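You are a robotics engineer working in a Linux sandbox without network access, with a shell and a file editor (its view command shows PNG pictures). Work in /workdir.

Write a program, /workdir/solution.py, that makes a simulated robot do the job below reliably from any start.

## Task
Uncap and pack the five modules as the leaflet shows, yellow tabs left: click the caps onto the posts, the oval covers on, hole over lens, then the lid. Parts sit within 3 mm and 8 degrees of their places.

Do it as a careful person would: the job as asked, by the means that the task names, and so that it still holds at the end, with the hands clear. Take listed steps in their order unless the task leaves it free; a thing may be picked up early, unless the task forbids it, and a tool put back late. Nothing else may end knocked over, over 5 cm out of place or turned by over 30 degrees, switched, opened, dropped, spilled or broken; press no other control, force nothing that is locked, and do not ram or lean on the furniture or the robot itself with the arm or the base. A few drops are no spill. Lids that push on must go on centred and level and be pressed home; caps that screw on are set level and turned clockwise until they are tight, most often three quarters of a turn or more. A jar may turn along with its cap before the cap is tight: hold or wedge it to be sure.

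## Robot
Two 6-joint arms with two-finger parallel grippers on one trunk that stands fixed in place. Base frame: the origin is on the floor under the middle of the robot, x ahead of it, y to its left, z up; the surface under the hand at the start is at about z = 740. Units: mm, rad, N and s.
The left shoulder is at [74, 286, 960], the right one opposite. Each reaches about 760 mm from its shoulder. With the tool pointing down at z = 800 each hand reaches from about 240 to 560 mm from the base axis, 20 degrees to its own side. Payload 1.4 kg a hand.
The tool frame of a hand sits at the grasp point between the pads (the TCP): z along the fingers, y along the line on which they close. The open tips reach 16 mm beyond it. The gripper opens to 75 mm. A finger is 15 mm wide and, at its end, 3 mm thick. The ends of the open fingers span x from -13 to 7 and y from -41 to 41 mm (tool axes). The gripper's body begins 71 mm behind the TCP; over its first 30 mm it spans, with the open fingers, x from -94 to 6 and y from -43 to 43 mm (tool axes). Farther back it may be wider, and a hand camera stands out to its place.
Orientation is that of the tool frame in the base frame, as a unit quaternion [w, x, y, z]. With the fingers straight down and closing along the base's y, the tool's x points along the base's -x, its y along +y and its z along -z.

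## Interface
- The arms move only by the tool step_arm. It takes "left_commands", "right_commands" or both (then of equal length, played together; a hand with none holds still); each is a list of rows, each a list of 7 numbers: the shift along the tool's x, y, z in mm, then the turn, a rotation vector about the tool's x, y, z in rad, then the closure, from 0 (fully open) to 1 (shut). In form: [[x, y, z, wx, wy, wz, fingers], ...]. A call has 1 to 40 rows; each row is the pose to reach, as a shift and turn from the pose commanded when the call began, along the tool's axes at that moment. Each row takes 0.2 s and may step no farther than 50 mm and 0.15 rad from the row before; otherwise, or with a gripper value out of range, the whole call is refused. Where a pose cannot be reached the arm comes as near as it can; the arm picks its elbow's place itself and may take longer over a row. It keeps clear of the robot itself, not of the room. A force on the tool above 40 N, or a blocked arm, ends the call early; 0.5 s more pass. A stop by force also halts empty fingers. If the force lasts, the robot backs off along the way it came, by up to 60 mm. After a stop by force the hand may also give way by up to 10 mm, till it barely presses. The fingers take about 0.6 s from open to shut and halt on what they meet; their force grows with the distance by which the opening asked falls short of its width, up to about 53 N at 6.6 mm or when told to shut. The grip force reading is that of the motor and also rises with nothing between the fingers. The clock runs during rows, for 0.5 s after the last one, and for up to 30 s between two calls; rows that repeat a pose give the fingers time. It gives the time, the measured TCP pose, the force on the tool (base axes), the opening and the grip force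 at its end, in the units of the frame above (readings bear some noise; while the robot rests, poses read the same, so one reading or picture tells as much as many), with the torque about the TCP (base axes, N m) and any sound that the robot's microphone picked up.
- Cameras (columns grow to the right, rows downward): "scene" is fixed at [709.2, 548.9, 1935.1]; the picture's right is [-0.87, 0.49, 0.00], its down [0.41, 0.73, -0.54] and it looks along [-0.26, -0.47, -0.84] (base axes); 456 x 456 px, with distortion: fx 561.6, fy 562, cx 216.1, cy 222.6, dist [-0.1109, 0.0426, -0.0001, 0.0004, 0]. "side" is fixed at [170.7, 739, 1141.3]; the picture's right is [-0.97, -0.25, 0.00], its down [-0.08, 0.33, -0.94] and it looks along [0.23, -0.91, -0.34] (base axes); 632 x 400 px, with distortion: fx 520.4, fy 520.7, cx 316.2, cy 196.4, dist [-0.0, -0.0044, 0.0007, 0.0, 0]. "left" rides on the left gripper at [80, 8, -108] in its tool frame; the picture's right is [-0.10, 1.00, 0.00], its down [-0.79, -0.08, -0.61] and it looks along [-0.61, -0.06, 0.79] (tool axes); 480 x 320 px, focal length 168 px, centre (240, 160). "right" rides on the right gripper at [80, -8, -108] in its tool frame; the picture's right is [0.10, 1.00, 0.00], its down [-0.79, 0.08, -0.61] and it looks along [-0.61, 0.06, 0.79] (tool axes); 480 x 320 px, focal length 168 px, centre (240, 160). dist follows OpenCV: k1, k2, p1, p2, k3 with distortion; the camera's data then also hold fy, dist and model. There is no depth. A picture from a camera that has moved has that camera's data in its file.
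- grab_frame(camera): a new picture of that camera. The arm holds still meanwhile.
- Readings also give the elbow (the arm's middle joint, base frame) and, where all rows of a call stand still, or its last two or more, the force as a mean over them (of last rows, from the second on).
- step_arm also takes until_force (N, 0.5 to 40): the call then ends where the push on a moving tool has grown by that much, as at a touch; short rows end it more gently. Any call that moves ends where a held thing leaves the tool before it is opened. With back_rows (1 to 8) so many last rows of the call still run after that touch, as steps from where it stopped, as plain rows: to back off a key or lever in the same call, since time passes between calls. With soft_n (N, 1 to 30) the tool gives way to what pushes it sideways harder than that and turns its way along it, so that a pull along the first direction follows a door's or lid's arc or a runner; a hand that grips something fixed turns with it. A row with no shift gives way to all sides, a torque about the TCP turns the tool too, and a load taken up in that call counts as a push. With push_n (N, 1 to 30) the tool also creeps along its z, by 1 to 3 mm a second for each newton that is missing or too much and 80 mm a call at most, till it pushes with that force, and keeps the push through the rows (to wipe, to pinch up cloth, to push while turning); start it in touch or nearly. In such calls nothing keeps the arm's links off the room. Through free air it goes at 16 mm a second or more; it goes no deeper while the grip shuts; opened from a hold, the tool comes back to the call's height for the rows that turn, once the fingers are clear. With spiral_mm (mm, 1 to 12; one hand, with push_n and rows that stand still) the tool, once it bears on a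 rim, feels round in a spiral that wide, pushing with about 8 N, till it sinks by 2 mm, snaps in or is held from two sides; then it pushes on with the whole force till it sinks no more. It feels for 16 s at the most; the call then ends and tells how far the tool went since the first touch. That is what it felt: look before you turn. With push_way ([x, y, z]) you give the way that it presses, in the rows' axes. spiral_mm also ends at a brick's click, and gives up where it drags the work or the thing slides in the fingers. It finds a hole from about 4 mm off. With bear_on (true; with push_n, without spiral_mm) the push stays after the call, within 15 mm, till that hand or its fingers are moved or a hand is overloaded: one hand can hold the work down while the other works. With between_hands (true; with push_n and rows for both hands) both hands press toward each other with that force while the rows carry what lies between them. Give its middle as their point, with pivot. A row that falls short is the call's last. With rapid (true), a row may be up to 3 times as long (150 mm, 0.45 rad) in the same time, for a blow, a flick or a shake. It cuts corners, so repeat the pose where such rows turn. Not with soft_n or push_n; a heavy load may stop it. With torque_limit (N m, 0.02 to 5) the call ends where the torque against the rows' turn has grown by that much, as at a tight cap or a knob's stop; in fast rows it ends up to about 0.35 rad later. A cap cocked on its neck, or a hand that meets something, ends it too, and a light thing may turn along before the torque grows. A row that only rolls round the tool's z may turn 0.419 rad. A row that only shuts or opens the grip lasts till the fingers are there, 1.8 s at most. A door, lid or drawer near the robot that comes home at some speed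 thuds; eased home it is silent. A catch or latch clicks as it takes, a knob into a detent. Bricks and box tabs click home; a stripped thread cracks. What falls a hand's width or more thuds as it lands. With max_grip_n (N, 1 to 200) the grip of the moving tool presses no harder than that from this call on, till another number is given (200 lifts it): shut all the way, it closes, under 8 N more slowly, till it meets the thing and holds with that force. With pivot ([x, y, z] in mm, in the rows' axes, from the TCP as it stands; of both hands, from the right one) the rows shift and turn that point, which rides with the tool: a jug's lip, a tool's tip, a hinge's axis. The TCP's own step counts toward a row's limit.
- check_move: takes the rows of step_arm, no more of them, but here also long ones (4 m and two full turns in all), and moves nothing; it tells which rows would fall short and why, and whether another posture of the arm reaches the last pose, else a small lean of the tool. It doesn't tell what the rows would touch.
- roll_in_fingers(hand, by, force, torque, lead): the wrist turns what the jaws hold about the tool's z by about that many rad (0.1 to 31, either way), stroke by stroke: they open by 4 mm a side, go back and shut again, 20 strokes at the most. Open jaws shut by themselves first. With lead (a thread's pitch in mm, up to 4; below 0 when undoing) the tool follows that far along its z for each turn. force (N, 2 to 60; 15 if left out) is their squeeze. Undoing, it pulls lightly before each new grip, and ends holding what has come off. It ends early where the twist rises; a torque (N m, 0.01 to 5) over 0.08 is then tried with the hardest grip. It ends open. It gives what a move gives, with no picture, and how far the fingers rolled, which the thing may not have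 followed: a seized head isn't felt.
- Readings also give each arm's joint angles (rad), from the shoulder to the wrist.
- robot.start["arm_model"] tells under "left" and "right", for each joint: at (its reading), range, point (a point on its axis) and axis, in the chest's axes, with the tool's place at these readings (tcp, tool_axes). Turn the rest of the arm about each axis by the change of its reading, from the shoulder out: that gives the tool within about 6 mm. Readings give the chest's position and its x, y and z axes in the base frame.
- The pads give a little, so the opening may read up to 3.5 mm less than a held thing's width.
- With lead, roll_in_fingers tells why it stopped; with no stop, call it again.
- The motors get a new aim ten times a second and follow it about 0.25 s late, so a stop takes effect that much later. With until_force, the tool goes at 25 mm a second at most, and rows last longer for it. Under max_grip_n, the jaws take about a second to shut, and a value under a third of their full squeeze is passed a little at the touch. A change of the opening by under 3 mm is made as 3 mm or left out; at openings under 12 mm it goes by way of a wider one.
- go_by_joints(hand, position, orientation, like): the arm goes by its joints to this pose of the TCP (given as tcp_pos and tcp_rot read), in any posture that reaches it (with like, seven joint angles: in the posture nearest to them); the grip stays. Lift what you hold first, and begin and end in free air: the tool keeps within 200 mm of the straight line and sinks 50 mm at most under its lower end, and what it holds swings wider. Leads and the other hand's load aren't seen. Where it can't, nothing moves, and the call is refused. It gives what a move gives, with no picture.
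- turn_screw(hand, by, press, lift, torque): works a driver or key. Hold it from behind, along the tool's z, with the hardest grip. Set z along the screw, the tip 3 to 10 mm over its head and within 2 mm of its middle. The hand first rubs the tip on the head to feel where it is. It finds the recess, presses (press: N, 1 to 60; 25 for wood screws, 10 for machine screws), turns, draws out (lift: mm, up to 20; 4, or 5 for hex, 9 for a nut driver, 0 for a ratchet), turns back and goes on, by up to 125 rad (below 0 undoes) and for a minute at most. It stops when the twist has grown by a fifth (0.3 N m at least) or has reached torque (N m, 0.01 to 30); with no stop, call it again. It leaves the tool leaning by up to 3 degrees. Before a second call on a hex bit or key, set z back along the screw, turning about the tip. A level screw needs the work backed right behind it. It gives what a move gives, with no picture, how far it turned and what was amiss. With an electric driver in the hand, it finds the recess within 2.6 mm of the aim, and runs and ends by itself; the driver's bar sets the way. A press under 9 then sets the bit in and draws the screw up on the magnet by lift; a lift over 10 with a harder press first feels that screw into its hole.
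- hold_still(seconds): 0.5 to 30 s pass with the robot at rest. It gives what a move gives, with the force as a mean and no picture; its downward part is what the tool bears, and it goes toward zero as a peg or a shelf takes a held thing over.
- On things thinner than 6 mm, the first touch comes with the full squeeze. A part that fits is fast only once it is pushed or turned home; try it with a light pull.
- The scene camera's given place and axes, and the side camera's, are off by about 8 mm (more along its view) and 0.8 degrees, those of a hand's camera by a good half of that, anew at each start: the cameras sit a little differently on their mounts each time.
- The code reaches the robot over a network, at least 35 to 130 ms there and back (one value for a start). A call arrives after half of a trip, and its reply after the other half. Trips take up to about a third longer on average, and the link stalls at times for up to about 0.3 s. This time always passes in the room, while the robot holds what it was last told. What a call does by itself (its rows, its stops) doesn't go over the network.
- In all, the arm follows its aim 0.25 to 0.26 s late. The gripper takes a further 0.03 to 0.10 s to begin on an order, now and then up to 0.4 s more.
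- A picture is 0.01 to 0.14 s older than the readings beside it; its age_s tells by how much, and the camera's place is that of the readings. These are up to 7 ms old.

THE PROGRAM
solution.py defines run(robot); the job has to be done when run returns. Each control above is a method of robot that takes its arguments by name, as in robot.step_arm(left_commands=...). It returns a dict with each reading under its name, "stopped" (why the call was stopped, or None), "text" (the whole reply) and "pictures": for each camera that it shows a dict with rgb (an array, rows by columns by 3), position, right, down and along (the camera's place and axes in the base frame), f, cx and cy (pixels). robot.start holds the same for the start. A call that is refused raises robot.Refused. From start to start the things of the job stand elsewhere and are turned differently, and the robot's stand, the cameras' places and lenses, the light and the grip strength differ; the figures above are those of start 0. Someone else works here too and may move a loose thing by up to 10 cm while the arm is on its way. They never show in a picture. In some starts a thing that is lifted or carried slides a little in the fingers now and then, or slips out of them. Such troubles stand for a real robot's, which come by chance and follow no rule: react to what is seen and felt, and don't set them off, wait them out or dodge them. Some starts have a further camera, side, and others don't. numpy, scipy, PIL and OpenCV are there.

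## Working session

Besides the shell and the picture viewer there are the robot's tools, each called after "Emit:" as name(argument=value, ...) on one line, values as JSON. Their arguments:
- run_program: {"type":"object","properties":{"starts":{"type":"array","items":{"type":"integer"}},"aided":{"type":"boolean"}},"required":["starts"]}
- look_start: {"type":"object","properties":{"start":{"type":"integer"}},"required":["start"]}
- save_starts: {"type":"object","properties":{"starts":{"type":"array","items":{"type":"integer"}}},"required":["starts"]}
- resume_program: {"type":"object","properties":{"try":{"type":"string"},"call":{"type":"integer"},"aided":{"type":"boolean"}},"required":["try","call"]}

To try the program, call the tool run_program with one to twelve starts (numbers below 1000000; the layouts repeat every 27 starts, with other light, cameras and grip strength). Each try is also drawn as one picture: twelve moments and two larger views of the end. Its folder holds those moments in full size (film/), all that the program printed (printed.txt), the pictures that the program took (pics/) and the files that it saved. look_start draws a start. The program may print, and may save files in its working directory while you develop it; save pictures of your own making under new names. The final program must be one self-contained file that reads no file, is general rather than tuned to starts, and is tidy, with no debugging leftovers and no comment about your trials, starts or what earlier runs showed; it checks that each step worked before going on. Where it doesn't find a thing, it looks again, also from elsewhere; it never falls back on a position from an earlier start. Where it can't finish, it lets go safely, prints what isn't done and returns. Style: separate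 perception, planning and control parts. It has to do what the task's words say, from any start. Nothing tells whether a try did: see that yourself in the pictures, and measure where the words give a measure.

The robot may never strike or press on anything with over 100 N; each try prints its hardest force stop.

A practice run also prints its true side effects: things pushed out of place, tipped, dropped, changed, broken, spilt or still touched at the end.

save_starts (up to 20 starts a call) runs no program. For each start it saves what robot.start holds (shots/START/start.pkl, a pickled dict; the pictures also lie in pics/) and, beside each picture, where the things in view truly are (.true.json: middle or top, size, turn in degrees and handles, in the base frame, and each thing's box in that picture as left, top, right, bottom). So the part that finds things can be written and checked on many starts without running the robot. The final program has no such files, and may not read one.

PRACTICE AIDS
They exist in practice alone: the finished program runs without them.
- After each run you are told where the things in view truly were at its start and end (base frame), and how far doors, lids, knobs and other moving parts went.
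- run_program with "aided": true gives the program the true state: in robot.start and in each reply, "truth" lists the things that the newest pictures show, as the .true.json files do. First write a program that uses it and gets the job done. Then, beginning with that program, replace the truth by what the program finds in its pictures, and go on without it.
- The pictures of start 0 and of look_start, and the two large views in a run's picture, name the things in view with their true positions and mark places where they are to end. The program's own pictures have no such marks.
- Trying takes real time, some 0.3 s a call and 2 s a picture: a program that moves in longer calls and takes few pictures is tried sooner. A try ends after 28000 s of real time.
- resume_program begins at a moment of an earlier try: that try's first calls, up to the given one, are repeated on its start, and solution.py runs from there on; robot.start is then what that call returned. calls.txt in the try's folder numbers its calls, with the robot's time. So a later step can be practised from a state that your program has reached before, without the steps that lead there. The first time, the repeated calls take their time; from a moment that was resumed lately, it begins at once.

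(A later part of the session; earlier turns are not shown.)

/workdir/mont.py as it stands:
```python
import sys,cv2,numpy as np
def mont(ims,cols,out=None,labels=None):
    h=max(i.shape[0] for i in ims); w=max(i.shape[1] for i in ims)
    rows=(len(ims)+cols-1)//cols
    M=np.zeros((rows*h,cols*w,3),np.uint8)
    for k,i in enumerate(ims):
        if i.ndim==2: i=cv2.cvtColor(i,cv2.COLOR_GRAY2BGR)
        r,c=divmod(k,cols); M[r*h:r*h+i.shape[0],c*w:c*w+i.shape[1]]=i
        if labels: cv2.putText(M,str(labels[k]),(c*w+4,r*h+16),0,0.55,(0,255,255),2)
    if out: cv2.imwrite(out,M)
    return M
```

```bash
cd /workdir && cat src/z_dev.py; cat e21.py; cat mk.sh
```

```text
import pickle, time
np.set_printoptions(precision=2, suppress=True, linewidth=170)
import collections as _c
LOG = _c.deque(maxlen=1); _log = open('log.pks', 'wb'); _fits = open('fits.pks', 'wb')
def _packed(e):
    r = e['reply']
    if not r.get('pictures'): return e
    return {**e, 'reply': {**r, 'pictures': {k: {**p, 'rgb': cv2.imencode('.png', p['rgb'], [cv2.IMWRITE_PNG_COMPRESSION, 1])[1].tobytes()} for k, p in r['pictures'].items()}}}
_out = open('dev.txt', 'w')
def dbg(*a): print(*a, file=_out, flush=True)
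_call = Link.call
def _logged(self, name, **k):
    r = _call(self, name, **k); _logged.n += 1
    LOG.append(dict(n=_logged.n, name=name, args=k, reply=r, arms={a.side: dict(tool=a.tool, mount=a.mount, q=a.q.copy(), aim=a.aim_q.copy(), width=a.width) for a in self.arms}, plate=self.arms[0].calibration.plate() if self.arms else None))
    pickle.dump(_packed(LOG[-1]), _log)
    extra = [l for l in r['text'].split('\n') if not l.startswith(('left_', 'right_', 'chest', 'time_s', 'taken', 'left joints', 'right joints', 'truth'))]
    if extra or r['stopped']: dbg('   #', _logged.n, name, r['stopped'], extra)
    return r
_logged.n = 0
Link.call = _logged
_TRUE = {'blister': 'blister strip', 'cap': 'round transport', 'capped module': 'sample', 'module': 'sample', 'cover': 'oval', 'overturned cover': 'oval', 'lid': 'blister lid'}
def show(hands, label, thing, arm=None):
    T = [t for t in LOG[-1]['reply'].get('truth', []) if t['name'].startswith(_TRUE.get(thing.kind.upright.name, '?'))]
    if arm: hands.carry_along()
    text = ''
    if T:
        mid = apply(thing.pose @ thing.kind.rest, [0, 0, {'blister': 6, 'lid': 9.75, 'cap': 5.4, 'cover': 5.15}.get(thing.kind.upright.name, 10)])
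        t = min(T, key=lambda t: np.linalg.norm(mid - t['centre']))
        text = 'err %s yaw %.1f' % ((mid - t['centre']).round(1), wrap(yaw_of(thing.pose) - t.get('yaw', 0) * DEG, thing.kind.period or 1e-9) / DEG)
    dbg('   ', _logged.n, label, thing.kind.name, thing.place.round(1), 'yaw %.0f' % (yaw_of(thing.pose) / DEG), text, 'front %.2f' % thing.front if thing.kind in (MODULE, COVER) else '')
def _kind(name, k=0): return [p for v in (CAP, CAPPED, MODULE, COVER, BLISTER, LID) for p in v.postures if p.name == name][k]
Kind.__reduce__ = lambda self: (_kind, (self.name, [p for p in self.postures if p.name == self.name].index(self)))
def checkpoint(job, **v):
    link = job.link; robot, link.robot = link.robot, None
    pickle.dump((job, v), open('ck%d.pkl' % _logged.n, 'wb')); link.robot = robot; dbg('checkpoint', _logged.n, 'cpu %.0f' % time.process_time())
def restore(robot, run, n):
    import glob
    job, v = pickle.load(open(glob.glob(f'/workdir/runs/{run}*/ck{n}.pkl')[0], 'rb'))
    job.link.robot = robot; _logged.n = n
    return job
import sys as _sys, types as _types
_m = _types.ModuleType('sol'); _sys.modules['sol'] = _m
for _k, _v in list(globals().items()):
    if isinstance(_v, type) and _v.__module__ == __name__: _v.__module__ = 'sol'; setattr(_m, _k, _v)
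_kind.__module__ = 'sol'; _m._kind = _kind
_fit = fit_shape
def fit_shape(shot, shape, start, spread, expected=None, *a, **k):
    f = _fit(shot, shape, start, spread, expected, *a, **k)
    if _sys._getframe(1).f_code.co_name not in ('identify', 'find_mount'):
        pickle.dump(dict(n=_logged.n, camera=shot.camera, hidden=np.packbits(shot.hidden), shape=shape, start=start, spread=spread, expected=expected, pose=f.pose, share=f.share, matched=f.matched, by=_sys._getframe(1).f_code.co_name), _fits)
    return f
def save_log():
    _log.flush(); _fits.flush()
def load_ck(robot, run, n):
    job, v = pickle.load(open(f'/workdir/runs/{run}/ck{n}.pkl', 'rb'))
    job.link.robot = robot; _logged.n = n; job.__dict__.setdefault('disturbed', False)
    return job, v
def pair(near):
    T = LOG[-1]['reply'].get('truth', [])
    c, m = (min((t for t in T if t['name'].startswith(name)), key=lambda t: np.linalg.norm(t['centre'] - near), default=None) for name in ('oval', 'sample'))
    return '?' if not c or not m else 'true %s yaw %d %d tilt %s %s mod %s' % (np.subtract(c['centre'], m['centre']).astype(int), c['yaw'], m['yaw'], c['tilt'], m['tilt'], np.array(m['centre'], int))
def tilt_of(frame):
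    return np.arccos(np.clip(frame[2, 2], -1, 1))
import traceback, os
def only(job, kind, n=1):
    for _ in range(12):
        if not (job.free_seats(kind) or job.unfastened(kind)) or n == 0: return
        try: job.advance(kind); checkpoint(job)
        except Trouble as t: n -= 1; job.recover(t)
def guarded(f):
    try: f()
    except Exception: dbg(traceback.format_exc()); print('EXC', traceback.format_exc()[-200:])
    finally: save_log()
def run(robot):
    job = Job(robot); start = int(os.getcwd().split('start')[-1].split('_')[0])
    def body():
        job.prepare(); checkpoint(job)
        if 270 <= start < 540: only(job, BLISTER, 3); only(job, LID, 1)
        else: job.work()
        job.finish(); print('calls', _logged.n, 'cpu %.0f' % time.process_time())
    guarded(body)
#!/bin/bash
cat src/[a-y]_*.py src/z_dev.py "$@" > solution.py
```

```bash
cd /workdir && grep -n "def centre" -A28 src/g_skills.py; grep -n "def push_in" -A32 src/g_skills.py; grep -n "def take_aim" -A20 src/g_skills.py; cat lib.py | head -60; ls runs | grep -E "^06[0-6]" | tr '\n' ' '
```

```text
476:    def centre(self, arm, goal):
477-        """Hold a covered module just clear in the middle of its pocket: let go under a push, it would flick round."""
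478-        with contextlib.suppress(Trouble):
479-            for _ in range(3):
480-                arm.settle(self.holding(arm, goal, 1.0), 0.9, 5)
481-                self.check_load(arm)
482-                dbg('    centred', (pose_step(inverse(goal) @ arm.load.pose) / [1, 1, 1, DEG, DEG, DEG]).round(1))  # DEV
483-                off = inverse(goal) @ arm.load.pose
484-                if np.linalg.norm(off[:2, 3]) < 1.3 and abs(yaw_of(off)) < 2 * DEG:
485-                    return
486-
487-    def measure_lid(self, arm):
488-        """See exactly how the clear lid sits in the fingers: it shows best before a red tray."""
489-        for tool in self.planner.over_tray(arm):
490-            self.travel(arm, tool)
491-            self.feel_load(arm)
492-            frame = gauge_lid(self.look(arm), arm.load.pose)
493-            if frame is not None:
494-                dbg('    gauged', pose_step(inverse(arm.load.pose) @ frame) / [1, 1, 1, DEG, DEG, DEG])  # DEV
495-                arm.load_pose = inverse(arm.tool) @ frame
496-                return
497-
498-    def hover(self, arm, goal, height):
499-        """Hold the lid exactly over its seat, where there is but a millimetre of play."""
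500-        self.travel(arm, self.holding(arm, goal, height + 32))
501-        self.look(arm)
502-        self.move(arm, self.holding(arm, goal, height + 1), 20)
503-        for _ in range(5):
504-            self.look(arm)
461:    def push_in(self, arm, goal):
462-        """Take the load the rest of the way; true if it clicks or is seen to be down."""
463-        thing, force, clicks = arm.load, SEATINGS[arm.load.kind].push, self.link.clicks
464-        self.move(arm, self.holding(arm, goal, -1), 12)
465-        if self.link.clicks == clicks:
466-            self.push(arm, -force * UP, thing.place, (0.3, 0.5, 0.7, 0.85, 1.0) if force > 5 else (1.0,))
467-        self.relax(arm)
468-        try:
469-            self.check_load(arm)
470-        except Trouble:
471-            if self.link.clicks == clicks:
472-                raise
473-        dbg('    DOWN', thing.kind.name, (pose_step(inverse(goal) @ thing.pose) / [1, 1, 1, DEG, DEG, DEG]).round(1), '%.1f' % (thing.footing - goal[2, 3]), self.link.clicks - clicks)  # DEV
474-        return self.link.clicks > clicks or thing.footing < goal[2, 3] + 0.45 * SEATINGS[thing.kind].entry
475-
476-    def centre(self, arm, goal):
477-        """Hold a covered module just clear in the middle of its pocket: let go under a push, it would flick round."""
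478-        with contextlib.suppress(Trouble):
479-            for _ in range(3):
480-                arm.settle(self.holding(arm, goal, 1.0), 0.9, 5)
481-                self.check_load(arm)
482-                dbg('    centred', (pose_step(inverse(goal) @ arm.load.pose) / [1, 1, 1, DEG, DEG, DEG]).round(1))  # DEV
483-                off = inverse(goal) @ arm.load.pose
484-                if np.linalg.norm(off[:2, 3]) < 1.3 and abs(yaw_of(off)) < 2 * DEG:
485-                    return
486-
487-    def measure_lid(self, arm):
488-        """See exactly how the clear lid sits in the fingers: it shows best before a red tray."""
489-        for tool in self.planner.over_tray(arm):
490-            self.travel(arm, tool)
491-            self.feel_load(arm)
492-            frame = gauge_lid(self.look(arm), arm.load.pose)
493-            if frame is not None:
414:    def take_aim(self, arm, goal, aside, below):
415-        """Hold the load square, where a dip will take it into the mouth of its seat; gives that mouth.
416-
417-        A module below it is loose in its pocket, so its place is taken from every new picture.
418-        """
419-        kind, seating, mouth = arm.load.kind, SEATINGS[arm.load.kind], goal
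420-        tilt, gap = hook(kind, inverse(arm.load_pose)), 6.0 if kind is COVER else 4.5
421-        for attempt in range(7):
422-            shot = self.check_load(arm)
423-            if below:
424-                tracked = track_tab(shot, below.pose)
425-                below.pose = below.pose if tracked is None else tracked
426-                goal = raised(below.pose, COVER_ON_MODULE)
427-            mouth, point = raised(goal, seating.entry) @ pose([*(aside * seating.leeway), 0]), arm.load_pose[:3, 3]
428-            start = self.holding(arm, shifted(mouth, -gap * arm.downward(point)) @ tilt)
429-            if not arm.reaches(start):
430-                raise Trouble(f"the {arm.side} hand cannot hold the {kind.name} square to its seat")
431-            if np.linalg.norm((start - arm.tool)[:3, 3]) > 4.5:
432-                self.move(arm, raised(start, 1), 30)
433-                continue
434-            square = arm.settle(start, 1.0, 4, (0.12, 0.12, 0.12, *np.repeat(seating.squareness, (2, 1))))
import glob,pickle
for _f in sorted(glob.glob('/workdir/src/[a-y]_*.py')): exec(compile(open(_f).read(),_f,'exec'))
np.set_printoptions(precision=2,suppress=True,linewidth=170)
from truth import *; from mont import mont
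class _Pic(dict):
    def __getitem__(s,k):
        v=dict.__getitem__(s,k)
        return cv2.imdecode(np.frombuffer(v,np.uint8),1) if isinstance(v,bytes) else v
def _load(run,name):
    p=sorted(glob.glob(f'/workdir/runs/{run}/{name}.pk?')+glob.glob(f'/workdir/runs/{run}*/{name}.pk?'),key=len)[0]; f=open(p,'rb')
    if p.endswith('l'): return pickle.load(f)
    out=[]
    try:
        while 1: out.append(pickle.load(f))
    except (EOFError,pickle.UnpicklingError): return out
def loadlog(run):
    L=_load(run,'log')
    for e in L:
        if e['reply'].get('pictures'): e['reply']['pictures']={k:_Pic(p) for k,p in e['reply']['pictures'].items()}
    return L
def logshot(e):
    (side,pic),=e['reply']['pictures'].items()
    if side not in e['arms']: return Shot(pic)
    a=e['arms'][side]; return Shot(pic,a['tool']@a['mount']).masked([apply(a['tool'],h) for h in gripper_hulls(a['width'])])
def crop(shot,centre,half=40,s=5,shapes=(),gamma=1.0):
    c=np.round(centre).astype(int); hx,hy=(half,half) if np.isscalar(half) else half
    im=cv2.getRectSubPix(shot.rgb,(2*hx+1,2*hy+1),(float(c[0]),float(c[1])))
    im=cv2.resize(255*(im/255)**gamma,None,fx=s,fy=s,interpolation=cv2.INTER_CUBIC).clip(0,255).astype(np.uint8)[...,::-1].copy()
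    for k,(shape,T) in enumerate(shapes):
        P,t,_,_=shape.edges(apply(inverse(T),shot.eye)); uv=shot.edge_pixels(T,P,t)[0]
        for u in uv[shot.sees(uv)]: cv2.circle(im,tuple((((u-c+[hx,hy]+.5)*s-.5)*16).clip(-1e5,1e5).astype(int)),16,[(0,255,0),(255,0,255),(255,255,0)][k%3],-1,cv2.LINE_AA,4)
    return im
def shape_ba(make,p,ps,views,iters=4,reach=(3,2,1.5,1.5),faint=5,verbose=True):
    """views: list of [shot,pose,spread,expected]"""
    p=np.array(p,float); p0=p.copy(); ps=np.array(ps,float)
    for it in range(iters):
        sh0=make(p); shs=[make(p+1e-3*np.eye(len(p))[k]) for k in range(len(p))]
        H=np.diag(1/ps**2); g=(p-p0)/ps**2; allr=[]; shares=[]
        for v in views:
            shot,T,sp,ex=v[:4]; f=fit_shape(shot,sh0,T,sp,ex,reaches=(reach[min(it,len(reach)-1)],1.5),faintest=faint); v[1]=T=f.pose; shares.append(f.share)
            eye=apply(inverse(T),shot.eye); P,t,ch,po=sh0.edges(eye); uv,n,_=shot.edge_pixels(T,P,t); seen=shot.sees(uv)
            off=np.zeros(len(uv)); h=np.zeros(len(uv))
            for k in np.unique(ch[seen]):
                m=seen&(ch==k); off[m],h[m]=find_edges(shot.channels[k],uv[m],n[m],reach[min(it,len(reach)-1)],po[m])
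            w=(h>faint)*np.minimum(1,h/(3*faint))/(1+(off/.8)**2)**2/.4**2
            Js=[]
            for s in shs:
                Q=s.edges(eye)[0]; d=((shot.project(apply(T,Q))-uv)*n).sum(1)/1e-3 if len(Q)==len(P) else np.zeros(len(P)); Js.append(np.where(abs(d)<20,d,0))
            Js=np.array(Js).T
            Jp=np.array([((shot.project(apply(T@step_pose(1e-4*e),P))-uv)*n).sum(1)/1e-4 for e in np.eye(6)]).T
            A=Jp.T@(Jp*w[:,None])+np.diag(1/np.square(sp)); B=Js.T@(Jp*w[:,None]); gp=Jp.T@(w*-off)+pose_step(inverse(ex)@T)/np.square(sp)
            H=H+Js.T@(Js*w[:,None])-B@np.linalg.solve(A,B.T); g=g+Js.T@(w*-off)-B@np.linalg.solve(A,gp); allr.append(off[h>faint])
        p=p-np.linalg.solve(H,g)
        if verbose and it in(0,iters-1): print(it,p,'mad %.2f share %.2f'%(1.48*np.median(abs(np.concatenate(allr))),np.mean(shares)))
    if verbose: print('  sd',np.sqrt(np.diag(np.linalg.inv(H))))
    return p
def show_views(views,shape,n=24,half=30,s=4,cols=6,gamma=.6,out='v/a.png',step=1):
    mont([crop(v[0],v[0].project(apply(v[1],shape.corners.mean(0))),half,s,[(shape,v[1])],gamma) for v in views[::step][:n]],cols,out)
def last_pics(run,n=6,cols=2,s=1.5,skip=0,box=None,gamma=1.,out='v/a.png'):
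    P=[e for e in loadlog(run) if e['name']=='grab_frame']; P=P[len(P)-n-skip:len(P)-skip]; ims=[]
060_start810 060_start812 060_start813 060_start814 060_start815 060_start816 060_start819 060_start825 060_start826 060_start827 060_start828 060_start829 061_start813 062_start827 063_start300 063_start303 064_start300 064_start303 064_start304 064_start308 065_start838 065_start844 065_start845 065_start847 065_start848 065_start849 065_start850 065_start851 065_start857 065_start858 065_start861 065_start862 066_start864 066_start865 066_start866 066_start872 066_start877 066_start886 066_start887 066_start890 066_start892 066_start895 066_start896 066_start897 
```

```bash
cd /workdir && ./mk.sh e21.py && echo ok
```

```text
ok
```

```bash
cd /workdir && cat > y1.py <<'EOF'
import glob,pickle,sys,numpy as np
from multiprocessing import Pool
def work(d):
    f=open(d+'/log.pks','rb'); out=[]
    try:
        while 1:
            e=pickle.load(f); T=e['reply'].get('truth',[])
            out.append((e['n'],e['name'],[(t['name'][:6],np.array(t['centre']),t.get('yaw'),t.get('tilt')) for t in T if t['name'][:4] in('samp','oval','blis')],'click' in e['reply']['text'],{s:a['width'] for s,a in e['arms'].items()}))
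    except Exception: pass
    return d,out
if __name__=='__main__':
    ds=[d for d in sorted(glob.glob('runs/06[056]_*')) if glob.glob(d+'/log.pks')]
    with Pool(6) as p: R=dict(p.map(work,ds))
    pickle.dump(R,open('yaws.pkl','wb'))
    print(len(R))
EOF
nproc; time python y1.py; python - <<'EOF'
import pickle,numpy as np
R=pickle.load(open('/workdir/yaws.pkl','rb'))
for d,L in R.items():
    last={}
    for n,name,T,c,w in L:
        for t in T:
            if t[0]=='sample' and abs(t[1][2]-761)<1.5 and n>L[-1][0]-400: last[int(round(t[1][1]/16))]=t[2]
    fin=[e for e in L if sum(t[0]=='sample' for t in e[2])==5][-1]
    print(d[5:],fin[0],L[-1][0],[int(t[2]+90) for t in sorted(fin[2],key=lambda t:t[1][1]) if t[0]=='sample'],[int(t[2]+90) for t in sorted(fin[2],key=lambda t:t[1][1]) if t[0]=='oval f'])
EOF
```

```text
2
36
060_start810 1449 1449 [-1, -2, -1, -1, -1] [-1, -2, -1, 1, 1]
060_start812 1086 1086 [-2, -1, -1, -2, 2] [0, 0, 0, 0, 2]
060_start813 1063 1063 [1, -1, 2, -1, 3] [2, 0, 1, 1, 1]
060_start814 1253 1253 [-2, -1, -2, -3, -2] [0, 1, 0, 0, -1]
060_start815 1223 1223 [2, 3, -1, 1, 2] [1, 1, 0, 2, 0]
060_start816 1057 1057 [-2, -2, -3, -3, -2] [-2, -2, -1, -1, -1]
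060_start819 1084 1084 [-3, -4, 1, 0, -2] [-1, -3, 0, 0, 0]
060_start825 1073 1073 [-2, 0, 1, 3, -2] [0, 0, 1, 3, 0]
060_start826 1191 1191 [-1, -3, -2, 0, 1] [-2, -1, 0, -1, 0]
060_start827 1098 1098 [-2, 0, -3, -1, -2] [0, 0, -2, 1, -1]
060_start828 1174 1174 [3, 0, 2, 1, 2] [1, 0, 1, 0, 4]
060_start829 1154 1154 [-1, -1, 1, 0, 2] [0, -1, 0, 0, 2]
065_start838 1148 1148 [-2, 1, 0, 2, -1] [-1, 1, 0, 1, 0]
065_start844 1063 1063 [-3, -1, -3, -2, -2] [0, 0, -1, -1, 1]
065_start845 1139 1139 [1, 1, 0, 1, 2] [-1, 2, 1, 0, 1]
065_start847 1127 1127 [-2, 0, -3, 0, 0] [-1, 0, 0, 0, 0]
065_start848 1144 1144 [-2, 0, -1, -2, -3] [0, 0, 0, -1, -2]
065_start849 1076 1076 [-3, 2, 1, 1, -2] [0, 1, 0, 0, 0]
065_start850 1542 1542 [-1, 0, -4, 1, -1] [1, 2, 0, 1, -1]
065_start851 1091 1091 [1, 0, -2, 1, 3] [0, 2, -2, 1, 1]
065_start857 1248 1248 [-2, -2, -2, -1, 1] [0, -1, 0, -1, 1]
065_start858 1111 1111 [1, -1, 0, -2, -1] [0, 0, 0, -1, 2]
065_start861 1093 1093 [-4, -2, -2, 1, -1] [-3, -3, 0, 1, 0]
065_start862 1163 1163 [0, 1, 1, 0, 2] [0, -1, 0, 0, 0]
066_start864 1283 1283 [0, -3, -5, -1, 0] [0, -1, -3, 1, 0]
066_start865 1563 1563 [2, -1, 1, -1, 2] [0, -1, 0, -2, 0]
066_start866 2045 2045 [2, -2, 0, -1, 1] [0, 0, 2, 2, -1]
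066_start872 1419 1419 [-2, 1, 1, -1, 1] [-1, -1, 1, 0, 0]
066_start877 1087 1087 [-1, -1, 0, 3, 2] [-2, 1, 1, 0, 1]
066_start886 1276 1276 [0, -1, 1, 1, 0] [0, 1, 0, 1, 1]
066_start887 1177 1177 [-2, 0, -4, -2, -1] [0, -1, -4, -1, -2]
066_start890 1332 1332 [3, 4, 1, 1, -3] [3, 3, 2, 2, -3]
066_start892 1256 1256 [0, 1, 1, 0, -4] [0, 0, 1, 0, 0]
066_start895 1104 1104 [-4, -3, -4, -2, -3] [-2, -2, -1, 1, 0]
066_start896 1201 1201 [2, -2, 3, 1, -3] [0, -1, 1, 0, -1]
066_start897 1135 1135 [0, 0, -1, -2, -1] [0, 0, -1, -1, -1]
real	0m13.879s
user	0m16.432s
sys	0m2.923s
```

Emit:
run_program(starts=[2026,2034,2035], aided=true)

```text
start 2026: the program ran to its end; ended at 2268 s after 1224 calls; force stops 0; side effects: none; picture: runs/068_start2026/film.png
truly, at the start (base frame, mm): blister strip middle [355.0, -409.0, 746.0], turned -92.0 degrees; sample module middle [396.0, 211.0, 758.0], turned -52.0 degrees; sample module middle [397.0, 106.0, 758.0], turned -147.0 degrees; sample module middle [337.0, 155.0, 758.0], turned 23.0 degrees; sample module middle [274.0, 204.0, 758.0], turned -107.0 degrees; sample module middle [275.0, 97.0, 758.0], turned 73.0 degrees; round transport cap middle [396.0, 211.0, 765.0], turned -52.0 degrees; oval face cover middle [470.0, -269.0, 745.0], turned 114.0 degrees; round transport cap middle [397.0, 106.0, 765.0], turned -147.0 degrees; oval face cover middle [449.0, -337.0, 753.0], turned 119.0 degrees; round transport cap middle [337.0, 155.0, 765.0], turned 23.0 degrees; oval face cover middle [496.0, -380.0, 753.0], turned 165.0 degrees; round transport cap middle [274.0, 204.0, 765.0], turned -107.0 degrees; oval face cover middle [430.0, -404.0, 753.0], turned -1.0 degrees; round transport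 cap middle [275.0, 97.0, 765.0], turned 73.0 degrees; oval face cover middle [692.0, -410.0, 745.0], turned 45.0 degrees
truly, at the end (base frame, mm): blister strip middle [395.0, -120.0, 756.0], turned 90.0 degrees; sample module middle [394.0, -121.0, 761.0], turned -93.0 degrees; sample module middle [394.0, -53.0, 761.0], turned -89.0 degrees; sample module middle [394.0, -188.0, 761.0], turned -92.0 degrees; sample module middle [394.0, -86.0, 761.0], turned -88.0 degrees; sample module middle [394.0, -154.0, 761.0], turned -91.0 degrees; round transport cap middle [470.0, -120.0, 767.0], turned 138.0 degrees; oval face cover middle [394.0, -53.0, 768.0], turned -91.0 degrees; round transport cap middle [470.0, -75.0, 767.0], turned -147.0 degrees; oval face cover middle [394.0, -188.0, 768.0], turned -90.0 degrees; round transport cap middle [470.0, -30.0, 767.0], turned 91.0 degrees; oval face cover middle [394.0, -154.0, 768.0], turned -89.0 degrees; round transport cap middle [470.0, -165.0, 767.0], turned -97.0 degrees; oval face cover middle [394.0, -121.0, 768.0], turned -89.0 degrees; round transport cap middle [470.0, -210.0, 767.0], turned 30.0 degrees; oval face cover middle [394.0, -86.0, 768.0], turned -89.0 degrees
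All five modules are packed.
calls 1224 cpu 172

start 2034: the program ran to its end; ended at 2339 s after 1443 calls; force stops 0; side effects: none; picture: runs/068_start2034/film.png
truly, at the start (base frame, mm): blister strip middle [293.0, -50.0, 746.0], turned -15.0 degrees; sample module middle [413.0, 482.0, 758.0], turned -41.0 degrees; sample module middle [433.0, 379.0, 758.0], turned -136.0 degrees; sample module middle [365.0, 416.0, 758.0], turned 34.0 degrees; sample module middle [294.0, 452.0, 758.0], turned -96.0 degrees; sample module middle [315.0, 347.0, 758.0], turned 84.0 degrees; round transport cap middle [413.0, 482.0, 765.0], turned -41.0 degrees; oval face cover middle [563.0, -24.0, 745.0], turned -170.0 degrees; round transport cap middle [433.0, 379.0, 765.0], turned -136.0 degrees; oval face cover middle [430.0, -189.0, 753.0], turned -169.0 degrees; round transport cap middle [365.0, 416.0, 765.0], turned 34.0 degrees; oval face cover middle [477.0, -186.0, 753.0], turned 24.0 degrees; round transport cap middle [294.0, 452.0, 765.0], turned -96.0 degrees; oval face cover middle [601.0, -191.0, 745.0], turned -158.0 degrees; round transport cap middle [315.0, 347.0, 765.0], turned 84.0 degrees; oval face cover middle [652.0, -233.0, 745.0], turned -56.0 degrees
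truly, at the end (base frame, mm): blister strip middle [396.0, 79.0, 756.0], turned -90.0 degrees; sample module middle [394.0, 113.0, 761.0], turned -89.0 degrees; sample module middle [396.0, 45.0, 761.0], turned -89.0 degrees; sample module middle [395.0, 11.0, 761.0], turned -89.0 degrees; sample module middle [395.0, 147.0, 761.0], turned -89.0 degrees; sample module middle [395.0, 78.0, 761.0], turned -89.0 degrees; round transport cap middle [470.0, 170.0, 767.0], turned 30.0 degrees; oval face cover middle [394.0, 113.0, 768.0], turned -89.0 degrees; round transport cap middle [470.0, -10.0, 767.0], turned -54.0 degrees; oval face cover middle [395.0, 78.0, 768.0], turned -89.0 degrees; round transport cap middle [470.0, 80.0, 767.0], turned -60.0 degrees; oval face cover middle [395.0, 11.0, 768.0], turned -91.0 degrees; round transport cap middle [470.0, 125.0, 767.0], turned 178.0 degrees; oval face cover middle [395.0, 147.0, 768.0], turned -89.0 degrees; round transport cap middle [470.0, 35.0, 767.0], turned 147.0 degrees; oval face cover middle [396.0, 45.0, 768.0], turned -89.0 degrees
All five modules are packed.
calls 1443 cpu 234

start 2035: the program ran to its end; ended at 2191 s after 1281 calls; force stops 0; side effects: none; picture: runs/068_start2035/film.png
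truly, at the start (base frame, mm): blister strip middle [334.0, -212.0, 746.0], turned 1.0 degrees; sample module middle [520.0, 300.0, 758.0], turned -62.0 degrees; sample module middle [503.0, 196.0, 758.0], turned -157.0 degrees; sample module middle [452.0, 255.0, 758.0], turned 13.0 degrees; sample module middle [398.0, 314.0, 758.0], turned -117.0 degrees; sample module middle [381.0, 208.0, 758.0], turned 63.0 degrees; round transport cap middle [520.0, 300.0, 765.0], turned -62.0 degrees; oval face cover middle [723.0, -276.0, 745.0], turned 77.0 degrees; round transport cap middle [503.0, 196.0, 765.0], turned -157.0 degrees; oval face cover middle [515.0, -329.0, 753.0], turned -107.0 degrees; round transport cap middle [452.0, 255.0, 765.0], turned 13.0 degrees; oval face cover middle [554.0, -366.0, 753.0], turned 73.0 degrees; round transport cap middle [398.0, 314.0, 765.0], turned -117.0 degrees; oval face cover middle [444.0, -413.0, 745.0], turned -126.0 degrees; round transport cap middle [381.0, 208.0, 765.0], turned 63.0 degrees; oval face cover middle [528.0, -531.0, 745.0], turned -95.0 degrees
truly, at the end (base frame, mm): blister strip middle [444.0, -71.0, 756.0], turned 90.0 degrees; sample module middle [444.0, -3.0, 761.0], turned -89.0 degrees; sample module middle [443.0, -38.0, 761.0], turned -88.0 degrees; sample module middle [443.0, -106.0, 761.0], turned -90.0 degrees; sample module middle [444.0, -138.0, 761.0], turned -94.0 degrees; sample module middle [443.0, -72.0, 761.0], turned -90.0 degrees; round transport cap middle [520.0, 20.0, 767.0], turned 149.0 degrees; oval face cover middle [443.0, -38.0, 768.0], turned -89.0 degrees; round transport cap middle [520.0, -25.0, 767.0], turned 163.0 degrees; oval face cover middle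 [443.0, -106.0, 768.0], turned -91.0 degrees; round transport cap middle [520.0, -160.0, 767.0], turned -29.0 degrees; oval face cover middle [444.0, -138.0, 768.0], turned -90.0 degrees; round transport cap middle [520.0, -115.0, 767.0], turned -88.0 degrees; oval face cover middle [444.0, -3.0, 768.0], turned -89.0 degrees; round transport cap middle [520.0, -70.0, 767.0], turned -119.0 degrees; oval face cover middle [443.0, -72.0, 768.0], turned -90.0 degrees
All five modules are packed.
calls 1281 cpu 162
```

```bash
cd /workdir; cat runs/067_start2026/pics/1073_right.json; echo; ls runs/068_start2026/ck* | tr '\n' ' '; grep -n "TROUBLE" runs/068_start20*/dev.txt | cut -c1-200; cat ck.py | head -30; grep -n "def find_leaflet" -A28 src/d_scene.py; grep -n "def blocks" -A22 src/d_scene.py; grep -n "def gaps" -A12 src/e_plan.py; grep -n "def station" -A8 src/*.py
```

```text
{"position": [574.5, -346.8, 820.5], "right": [0.4324, 0.8991, -0.068], "down": [0.1918, -0.018, 0.9813], "along": [0.8811, -0.4373, -0.1803], "f": 168.0, "cx": 240.0, "cy": 160.0, "age_s": 0.035}
runs/068_start2026/ck1020.pkl runs/068_start2026/ck1065.pkl runs/068_start2026/ck1077.pkl runs/068_start2026/ck1095.pkl runs/068_start2026/ck1140.pkl runs/068_start2026/ck115.pkl runs/068_start2026/ck1176.pkl runs/068_start2026/ck1188.pkl runs/068_start2026/ck1213.pkl runs/068_start2026/ck1215.pkl runs/068_start2026/ck1223.pkl runs/068_start2026/ck123.pkl runs/068_start2026/ck126.pkl runs/068_start2026/ck175.pkl runs/068_start2026/ck184.pkl runs/068_start2026/ck215.pkl runs/068_start2026/ck294.pkl runs/068_start2026/ck310.pkl runs/068_start2026/ck319.pkl runs/068_start2026/ck37.pkl runs/068_start2026/ck396.pkl runs/068_start2026/ck416.pkl runs/068_start2026/ck424.pkl runs/068_start2026/ck501.pkl runs/068_start2026/ck518.pkl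 runs/068_start2026/ck525.pkl runs/068_start2026/ck601.pkl runs/068_start2026/ck623.pkl runs/068_start2026/ck631.pkl runs/068_start2026/ck657.pkl runs/068_start2026/ck665.pkl runs/068_start2026/ck667.pkl runs/068_start2026/ck690.pkl runs/068_start2026/ck698.pkl runs/068_start2026/ck700.pkl runs/068_start2026/ck724.pkl runs/068_start2026/ck732.pkl runs/068_start2026/ck734.pkl runs/068_start2026/ck750.pkl runs/068_start2026/ck758.pkl runs/068_start2026/ck760.pkl runs/068_start2026/ck784.pkl runs/068_start2026/ck792.pkl runs/068_start2026/ck794.pkl runs/068_start2026/ck819.pkl runs/068_start2026/ck832.pkl runs/068_start2026/ck856.pkl runs/068_start2026/ck887.pkl runs/068_start2026/ck899.pkl runs/068_start2026/ck927.pkl runs/068_start2026/ck958.pkl runs/068_start2026/ck96.pkl runs/068_start2026/ck970.pkl runs/068_start2026/ck997.pkl runs/068_start2026/dev.txt:818:TROUBLE the fingers did not close on the overturned cover
runs/068_start2034/dev.txt:93:TROUBLE the right hand does not see the capped module in the other
runs/068_start2034/dev.txt:389:TROUBLE the module is not where it was
runs/068_start2034/dev.txt:981:TROUBLE the cover finds no way into its seat
runs/068_start2035/dev.txt:474:TROUBLE the cap has shifted in the fingers
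runs/068_start2035/dev.txt:885:TROUBLE the fingers did not close on the cover
CK = 235
262:    def find_leaflet(self, shots):
263-        steps = grid(np.arange(50, 260, 6.0), span(180, 12), [0], [0], [0], span(24 * DEG, 2 * DEG))
264-        frames = self.plate @ step_pose(steps)
265-        scores = sum(contrast(shot, LEAFLET, frames, blur=3.0, limit=0.2) for shot in shots) / len(shots)
266-        if scores.max() > 0.03:
267-            self.leaflet = search_near(shots, LEAFLET, frames[scores.argmax()], 12, span(2 * DEG, DEG), 2.0, limit=0.2)[1]
268-
269-    def find_trays(self, shots):
270-        self.trays, ground = [], Map(*WITHIN_SIGHT, TABLE_Z + TRAY_HEIGHT)
271-        for half in TRAY_SIZES:
272-            known = [Block(frame, x, y, TRAY_HEIGHT).corners for frame, (x, y) in self.trays]
273-            score, frame = ground.match([shot.masked(self.fixtures() + known, 4) for shot in shots], half, RED, 0.05)
274-            if score > 0.25:
275-                rim = Rim(rounded_box(*half, 0, 8.0), 0, TRAY_HEIGHT, RED, BRIGHT)
276-                self.trays.append((search_near(shots, rim, frame, 5, span(1.5 * DEG, 0.5 * DEG))[1], half))
277-
278-    def confirm(self, shots):
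279-        """Forget the loose things that do not show where they were."""
280-        for thing in self.loose(BLISTER, LID, *SMALL_KINDS):
281-            thing.doubt()
282-            views = [shot.masked(self.clutter(thing), 1) for shot in self.nearest(shots, thing.pose)]
283-            if views and not any(thing.refine(shot, 5, shape=self.telling_shape(thing), enough=0.7) for shot in views):
284-                self.forget(thing)
285-
286-    @staticmethod
287-    def nearest(shots, frame):
288-        """The three closest shots with a free view of this place."""
289-        return sorted((shot for shot in shots if shot.share_seen(CAPPED.shape, frame) > 0.9),
290-                      key=lambda shot: np.linalg.norm(shot.eye - frame[:3, 3]))[:3]
214:    def blocks(self, without=()):
215-        """What stands above the floors."""
216-        if self.plate is None:
217-            return []
218-        blocks = [thing.block for thing in self.things if thing not in without] + self.tray_walls() + self.strangers
219-        blocks += [Block(self.plate @ frame, 12.6, 12.6, POST_HEIGHT, 12.6) for frame in POSTS]
220-        for side in (-1, 1):
221-            blocks.append(Block(self.plate @ pose([-75, side * 80.5, PLATE_TOP]), 22.5, 9.5, 5))
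222-            blocks.append(Block(self.plate @ pose([-41.25, side * 131, 0]), 13, 13, 7))
223-        leaflet, half = (self.leaflet, LEAFLET_HALF) if self.leaflet is not None else (self.plate @ pose([70, 0, 0]), 330)
224-        blocks.append(Block(leaflet @ LEAFLET_FACE @ pose([0, 0, -12]), LEAFLET_SLANT / 2 + 6, half + 6, 18))
225-        blocks.append(Block(leaflet @ pose([90, 0, 0]), 88, half + 3, 4))
226-        return blocks
227-
228-    # ---- what a camera should see
229-
230-    def landmark(self):
231-        """The plate with what is fixed on it, as one shape, and the bodies that may hide it."""
232-        parts = [PLATE_RIM] + [Placed(POST, frame) for k, frame in enumerate(POSTS) if not self.seated(CAP, k)]
233-        parts += [Placed(Shape(Solid([CAP_BODY[0] + CAP_ON_POST * UP, CAP_BODY[1] + CAP_ON_POST * UP,
234-                                      stack(circle(12.62, 1.6), [(0, 0)])[0]], 30, BLUE),
235-                               Placed(CAP_DISC, pose(CAP_ON_POST * UP))), frame)
236-                  for k, frame in enumerate(POSTS) if self.seated(CAP, k)]
182:    def gaps(tools, width, blocks):
183-        """For each block and each pose, the distance between the hand and that block."""
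184-        points = hand_points(tools, width)
185-        gaps = np.full((len(blocks), len(tools)), 99.0)
186-        for k, block in enumerate(blocks):
187-            near = block.distance(tools[:, :3, 3]) < 250
188-            gaps[k, near] = block.distance(points[near]).min(-1)
189-        return gaps
190-
191-    def crowding(self, tools, width, thing, floor):
192-        """The cost of the hand's nearness to anything but the thing and the floor that it stands on."""
193-        higher = [block for block in self.scene.floors() if TABLE_Z + 2 * block.half[2] > floor + 3]
194-        gaps = self.gaps(tools, width, self.scene.blocks([thing]) + higher)
src/f_arm.py:187:    def station(self, first_joint, radius, height):
src/f_arm.py-188-        """A tool pose with the fingers down, straight ahead of the first joint at this angle."""
src/f_arm.py-189-        bearing = -self.chain.mirror * first_joint
src/f_arm.py-190-        return pose([*(self.chain.base[:2] + radius * np.array([np.cos(bearing), np.sin(bearing)])), height], tool_axes(bearing))
src/f_arm.py-191-
src/f_arm.py-192-    def force_lead(self, force, point):
src/f_arm.py-193-        """How far the joints' commands have to be ahead to push with this force at this point."""
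src/f_arm.py-194-        tool, points, axes = self.chain.frames(self.q)
src/f_arm.py-195-        return np.cross(axes, apply(tool @ inverse(self.tool), point) - points) @ force / self.STIFFNESS
```

```bash
cd /workdir && python - <<'EOF'
import cv2,glob
from mont import mont
fs=sorted(glob.glob('runs/067_start2026/pics/*.png'),key=lambda f:int(f.split('/')[-1].split('_')[0]))[-6:]
print(fs)
mont([cv2.imread(f) for f in fs],3,'v/a.png')
EOF
```

```text
['runs/067_start2026/pics/1056_right.png', 'runs/067_start2026/pics/1061_right.png', 'runs/067_start2026/pics/1063_right.png', 'runs/067_start2026/pics/1065_right.png', 'runs/067_start2026/pics/1067_right.png', 'runs/067_start2026/pics/1073_right.png']
```

View /workdir/v/a.png

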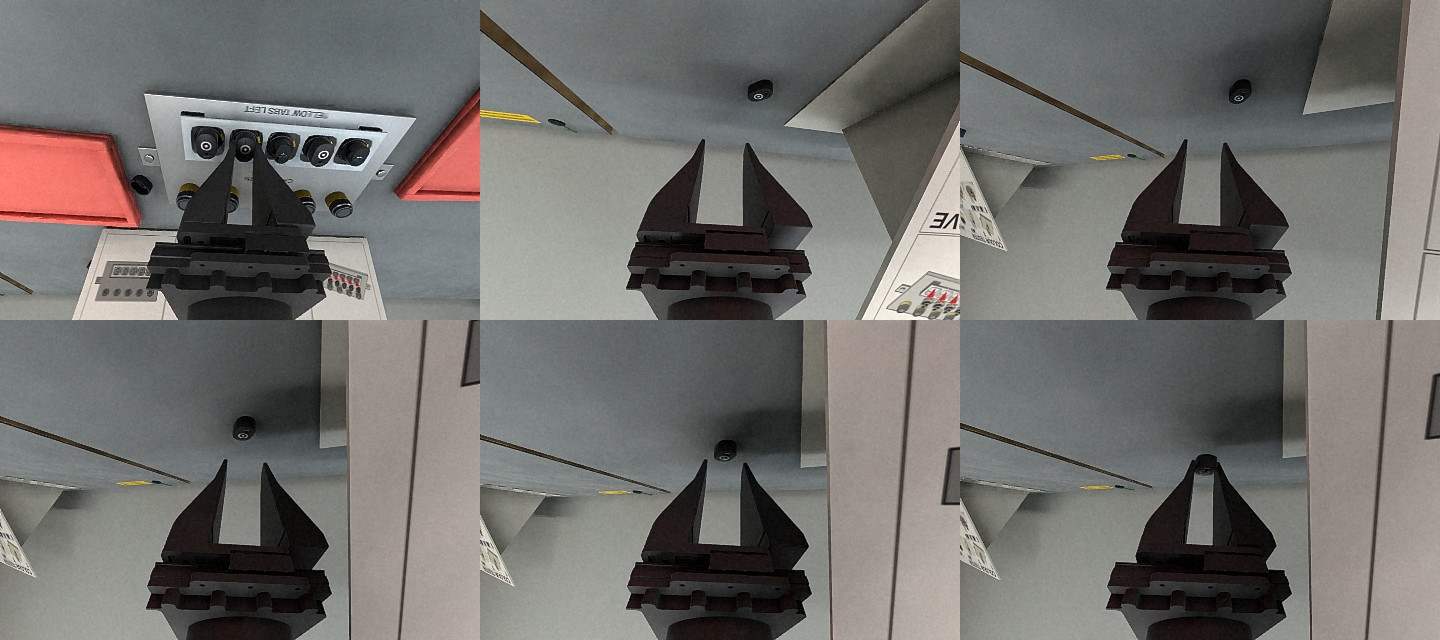

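```bash
cd /workdir && cat x39.py | head -30; grep -n "class Arm" -A60 src/f_arm.py | head -110; grep -n "def joints_for" -A10 src/f_arm.py; grep -n "692\.\|69[0-4]\.[0-9]* *-4[01]" runs/068_start2026/dev.txt | head
```

```text
from lib import *
L={e['n']:e for e in loadlog('066_start864')}
for n in range(473,484):
    e=L[n]; r=e['reply']; a=e['args']
    print(n,e['name'],{k:(len(v) if isinstance(v,list) else v) for k,v in a.items()},r['stopped'] and r['stopped'][:60])
    for s in('left','right'): print('    ',s,e['arms'][s]['tool'][:3,3],'z',e['arms'][s]['tool'][:3,2],'q',e['arms'][s]['q'],'aim',e['arms'][s]['aim'],'F',r.get(s+'_force'),'elbow',r.get(s+'_elbow'))
print(L[477]['reply']['text'][:300])
91:class Arm:
92-    """One arm, moved by true poses of its tool: it makes up for friction, play and offsets."""
93-
94-    OPEN = 75.0
95-    MIDDLE = np.array([0.0, 0.45, 1.6, 1.09, np.pi / 2, 0.0])
96-    STIFFNESS = np.array([80e3, 80e3, 80e3, 10e3, 10e3, 10e3])      # N mm per rad
97-    LAG = {1: np.array([8, 23, 14, 22, 17, 12]) * 1e-3, -1: np.array([7, 30, 18, 22, 17, 15]) * 1e-3}   # by sense of turning
98-    BLOCKED = 0.135                                                 # the lead at which the robot takes a joint to be blocked
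99-    GIVE = 1.2                                                      # how far the readings run on at a light touch
100-    SCATTER = np.array([1.5, 2, 2, 5, 4, 4]) * 1e-3                 # by how much a joint misses its mark
101-
102-    def __init__(self, link, side, calibration):
103-        self.link, self.side, self.calibration = link, side, calibration
104-        self.chain = Chain(link.reading, side)
105-        self.q, self.slack = self.chain.home.copy(), np.zeros(6)
106-        self.lag = dict(self.LAG)
107-        self.closure, self.mount = 0.0, None
108-        self.load, self.load_pose = None, None
109-        self.read(link.reading)
110-        self.aim_q = self.q.copy()
111-        link.arms.append(self)
112-
113-    # ---- where the arm is
114-
115-    def read(self, reply):
116-        w, x, y, z = reply[self.side + "_tcp_rot"]
117-        self.read_pose = pose(reply[self.side + "_tcp_pos"], Rotation.from_quat([x, y, z, w]).as_matrix())
118-        q = np.array(reply[self.side + "_joint angles"])[Chain.JOINTS]
119-        tool, jacobian = self.chain.jacobian(q)
120-        shift = jacobian[:3]
121-        q = q + shift.T @ np.linalg.solve(shift @ shift.T + 4e4 * np.eye(3), self.read_pose[:3, 3] - tool[:3, 3])
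122-        self.take_up_slack(q)
123-        self.width = reply[self.side + "_gripper_width"]
124-        self.force = np.array(reply[self.side + "_force"])
125-
126-    def take_up_slack(self, q):
127-        play = np.maximum(self.parameters()[Calibration.PLAY], 2e-4)
128-        self.slack = np.clip(self.slack + (q - self.q) / play, -1, 1)
129-        self.q = q
130-
131-    def parameters(self, state=None):
132-        return (self.calibration.state if state is None else state)[..., self.calibration.part(self.side)]
133-
134-    def burden(self, q):
135-        """The lever of the hand's weight about each joint, in units of 300 mm."""
136-        tool, points, axes = self.chain.frames(q)
137-        return -np.cross(axes, apply(tool, np.array([[-44.0, 0.0, -130.0]])) - points)[..., 2] / 300
138-
139-    def joint_error(self, q, slack, parameters):
140-        return (parameters[..., Calibration.OFFSET] + parameters[..., Calibration.DRIFT]
141-                + parameters[..., Calibration.SAG] * self.burden(q) - parameters[..., Calibration.PLAY] * slack)
142-
143-    def tool_at(self, q, slack, state=None):
144-        parameters = self.parameters(state)
145-        tool = self.chain.forward(q + self.joint_error(q, slack, parameters))
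146-        return self.footing(parameters) @ tool @ step_pose(parameters[..., Calibration.FLANGE])
147-
148-    def footing(self, parameters):
149-        """How the arm's foot has to stand, given that the TCP reads nearly true in the middle posture."""
150-        true = self.chain.forward(self.MIDDLE + self.joint_error(self.MIDDLE, 0.0, parameters))
151-        read = self.chain.forward(self.MIDDLE)
162:    def joints_for(self, goal):
163-        """The readings at which the tool truly is at the goal, without play."""
164-        parameters = self.parameters()
165-        goal = inverse(self.footing(parameters)) @ goal @ inverse(step_pose(parameters[Calibration.FLANGE]))
166-        q = self.chain.solve(goal)
167-        return q - self.joint_error(q, 0.0, parameters)
168-
169-    def reaches(self, goal):
170-        return self.chain.margin(self.joints_for(goal)) > 0
171-
172-    def nearest_joints(self, goals):
723:    975 recognise cover [ 694.2 -410.1  740.5] yaw 46 err [ 2.2 -0.1  0.6] yaw 0.9 front 3.21
724:    977 sight cover [ 694.3 -409.5  738.7] yaw 46 err [ 2.3  0.5 -1.1] yaw 0.5 front 3.90
725:    979 sight cover [ 694.6 -409.2  738.7] yaw 46 err [ 2.6  0.8 -1.2] yaw 0.8 front 4.41
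731:    987 held cover [ 694.8 -410.5  763.1] yaw 45 err [ 2.6  1.1 -0.8] yaw -16.1 front 4.41
```

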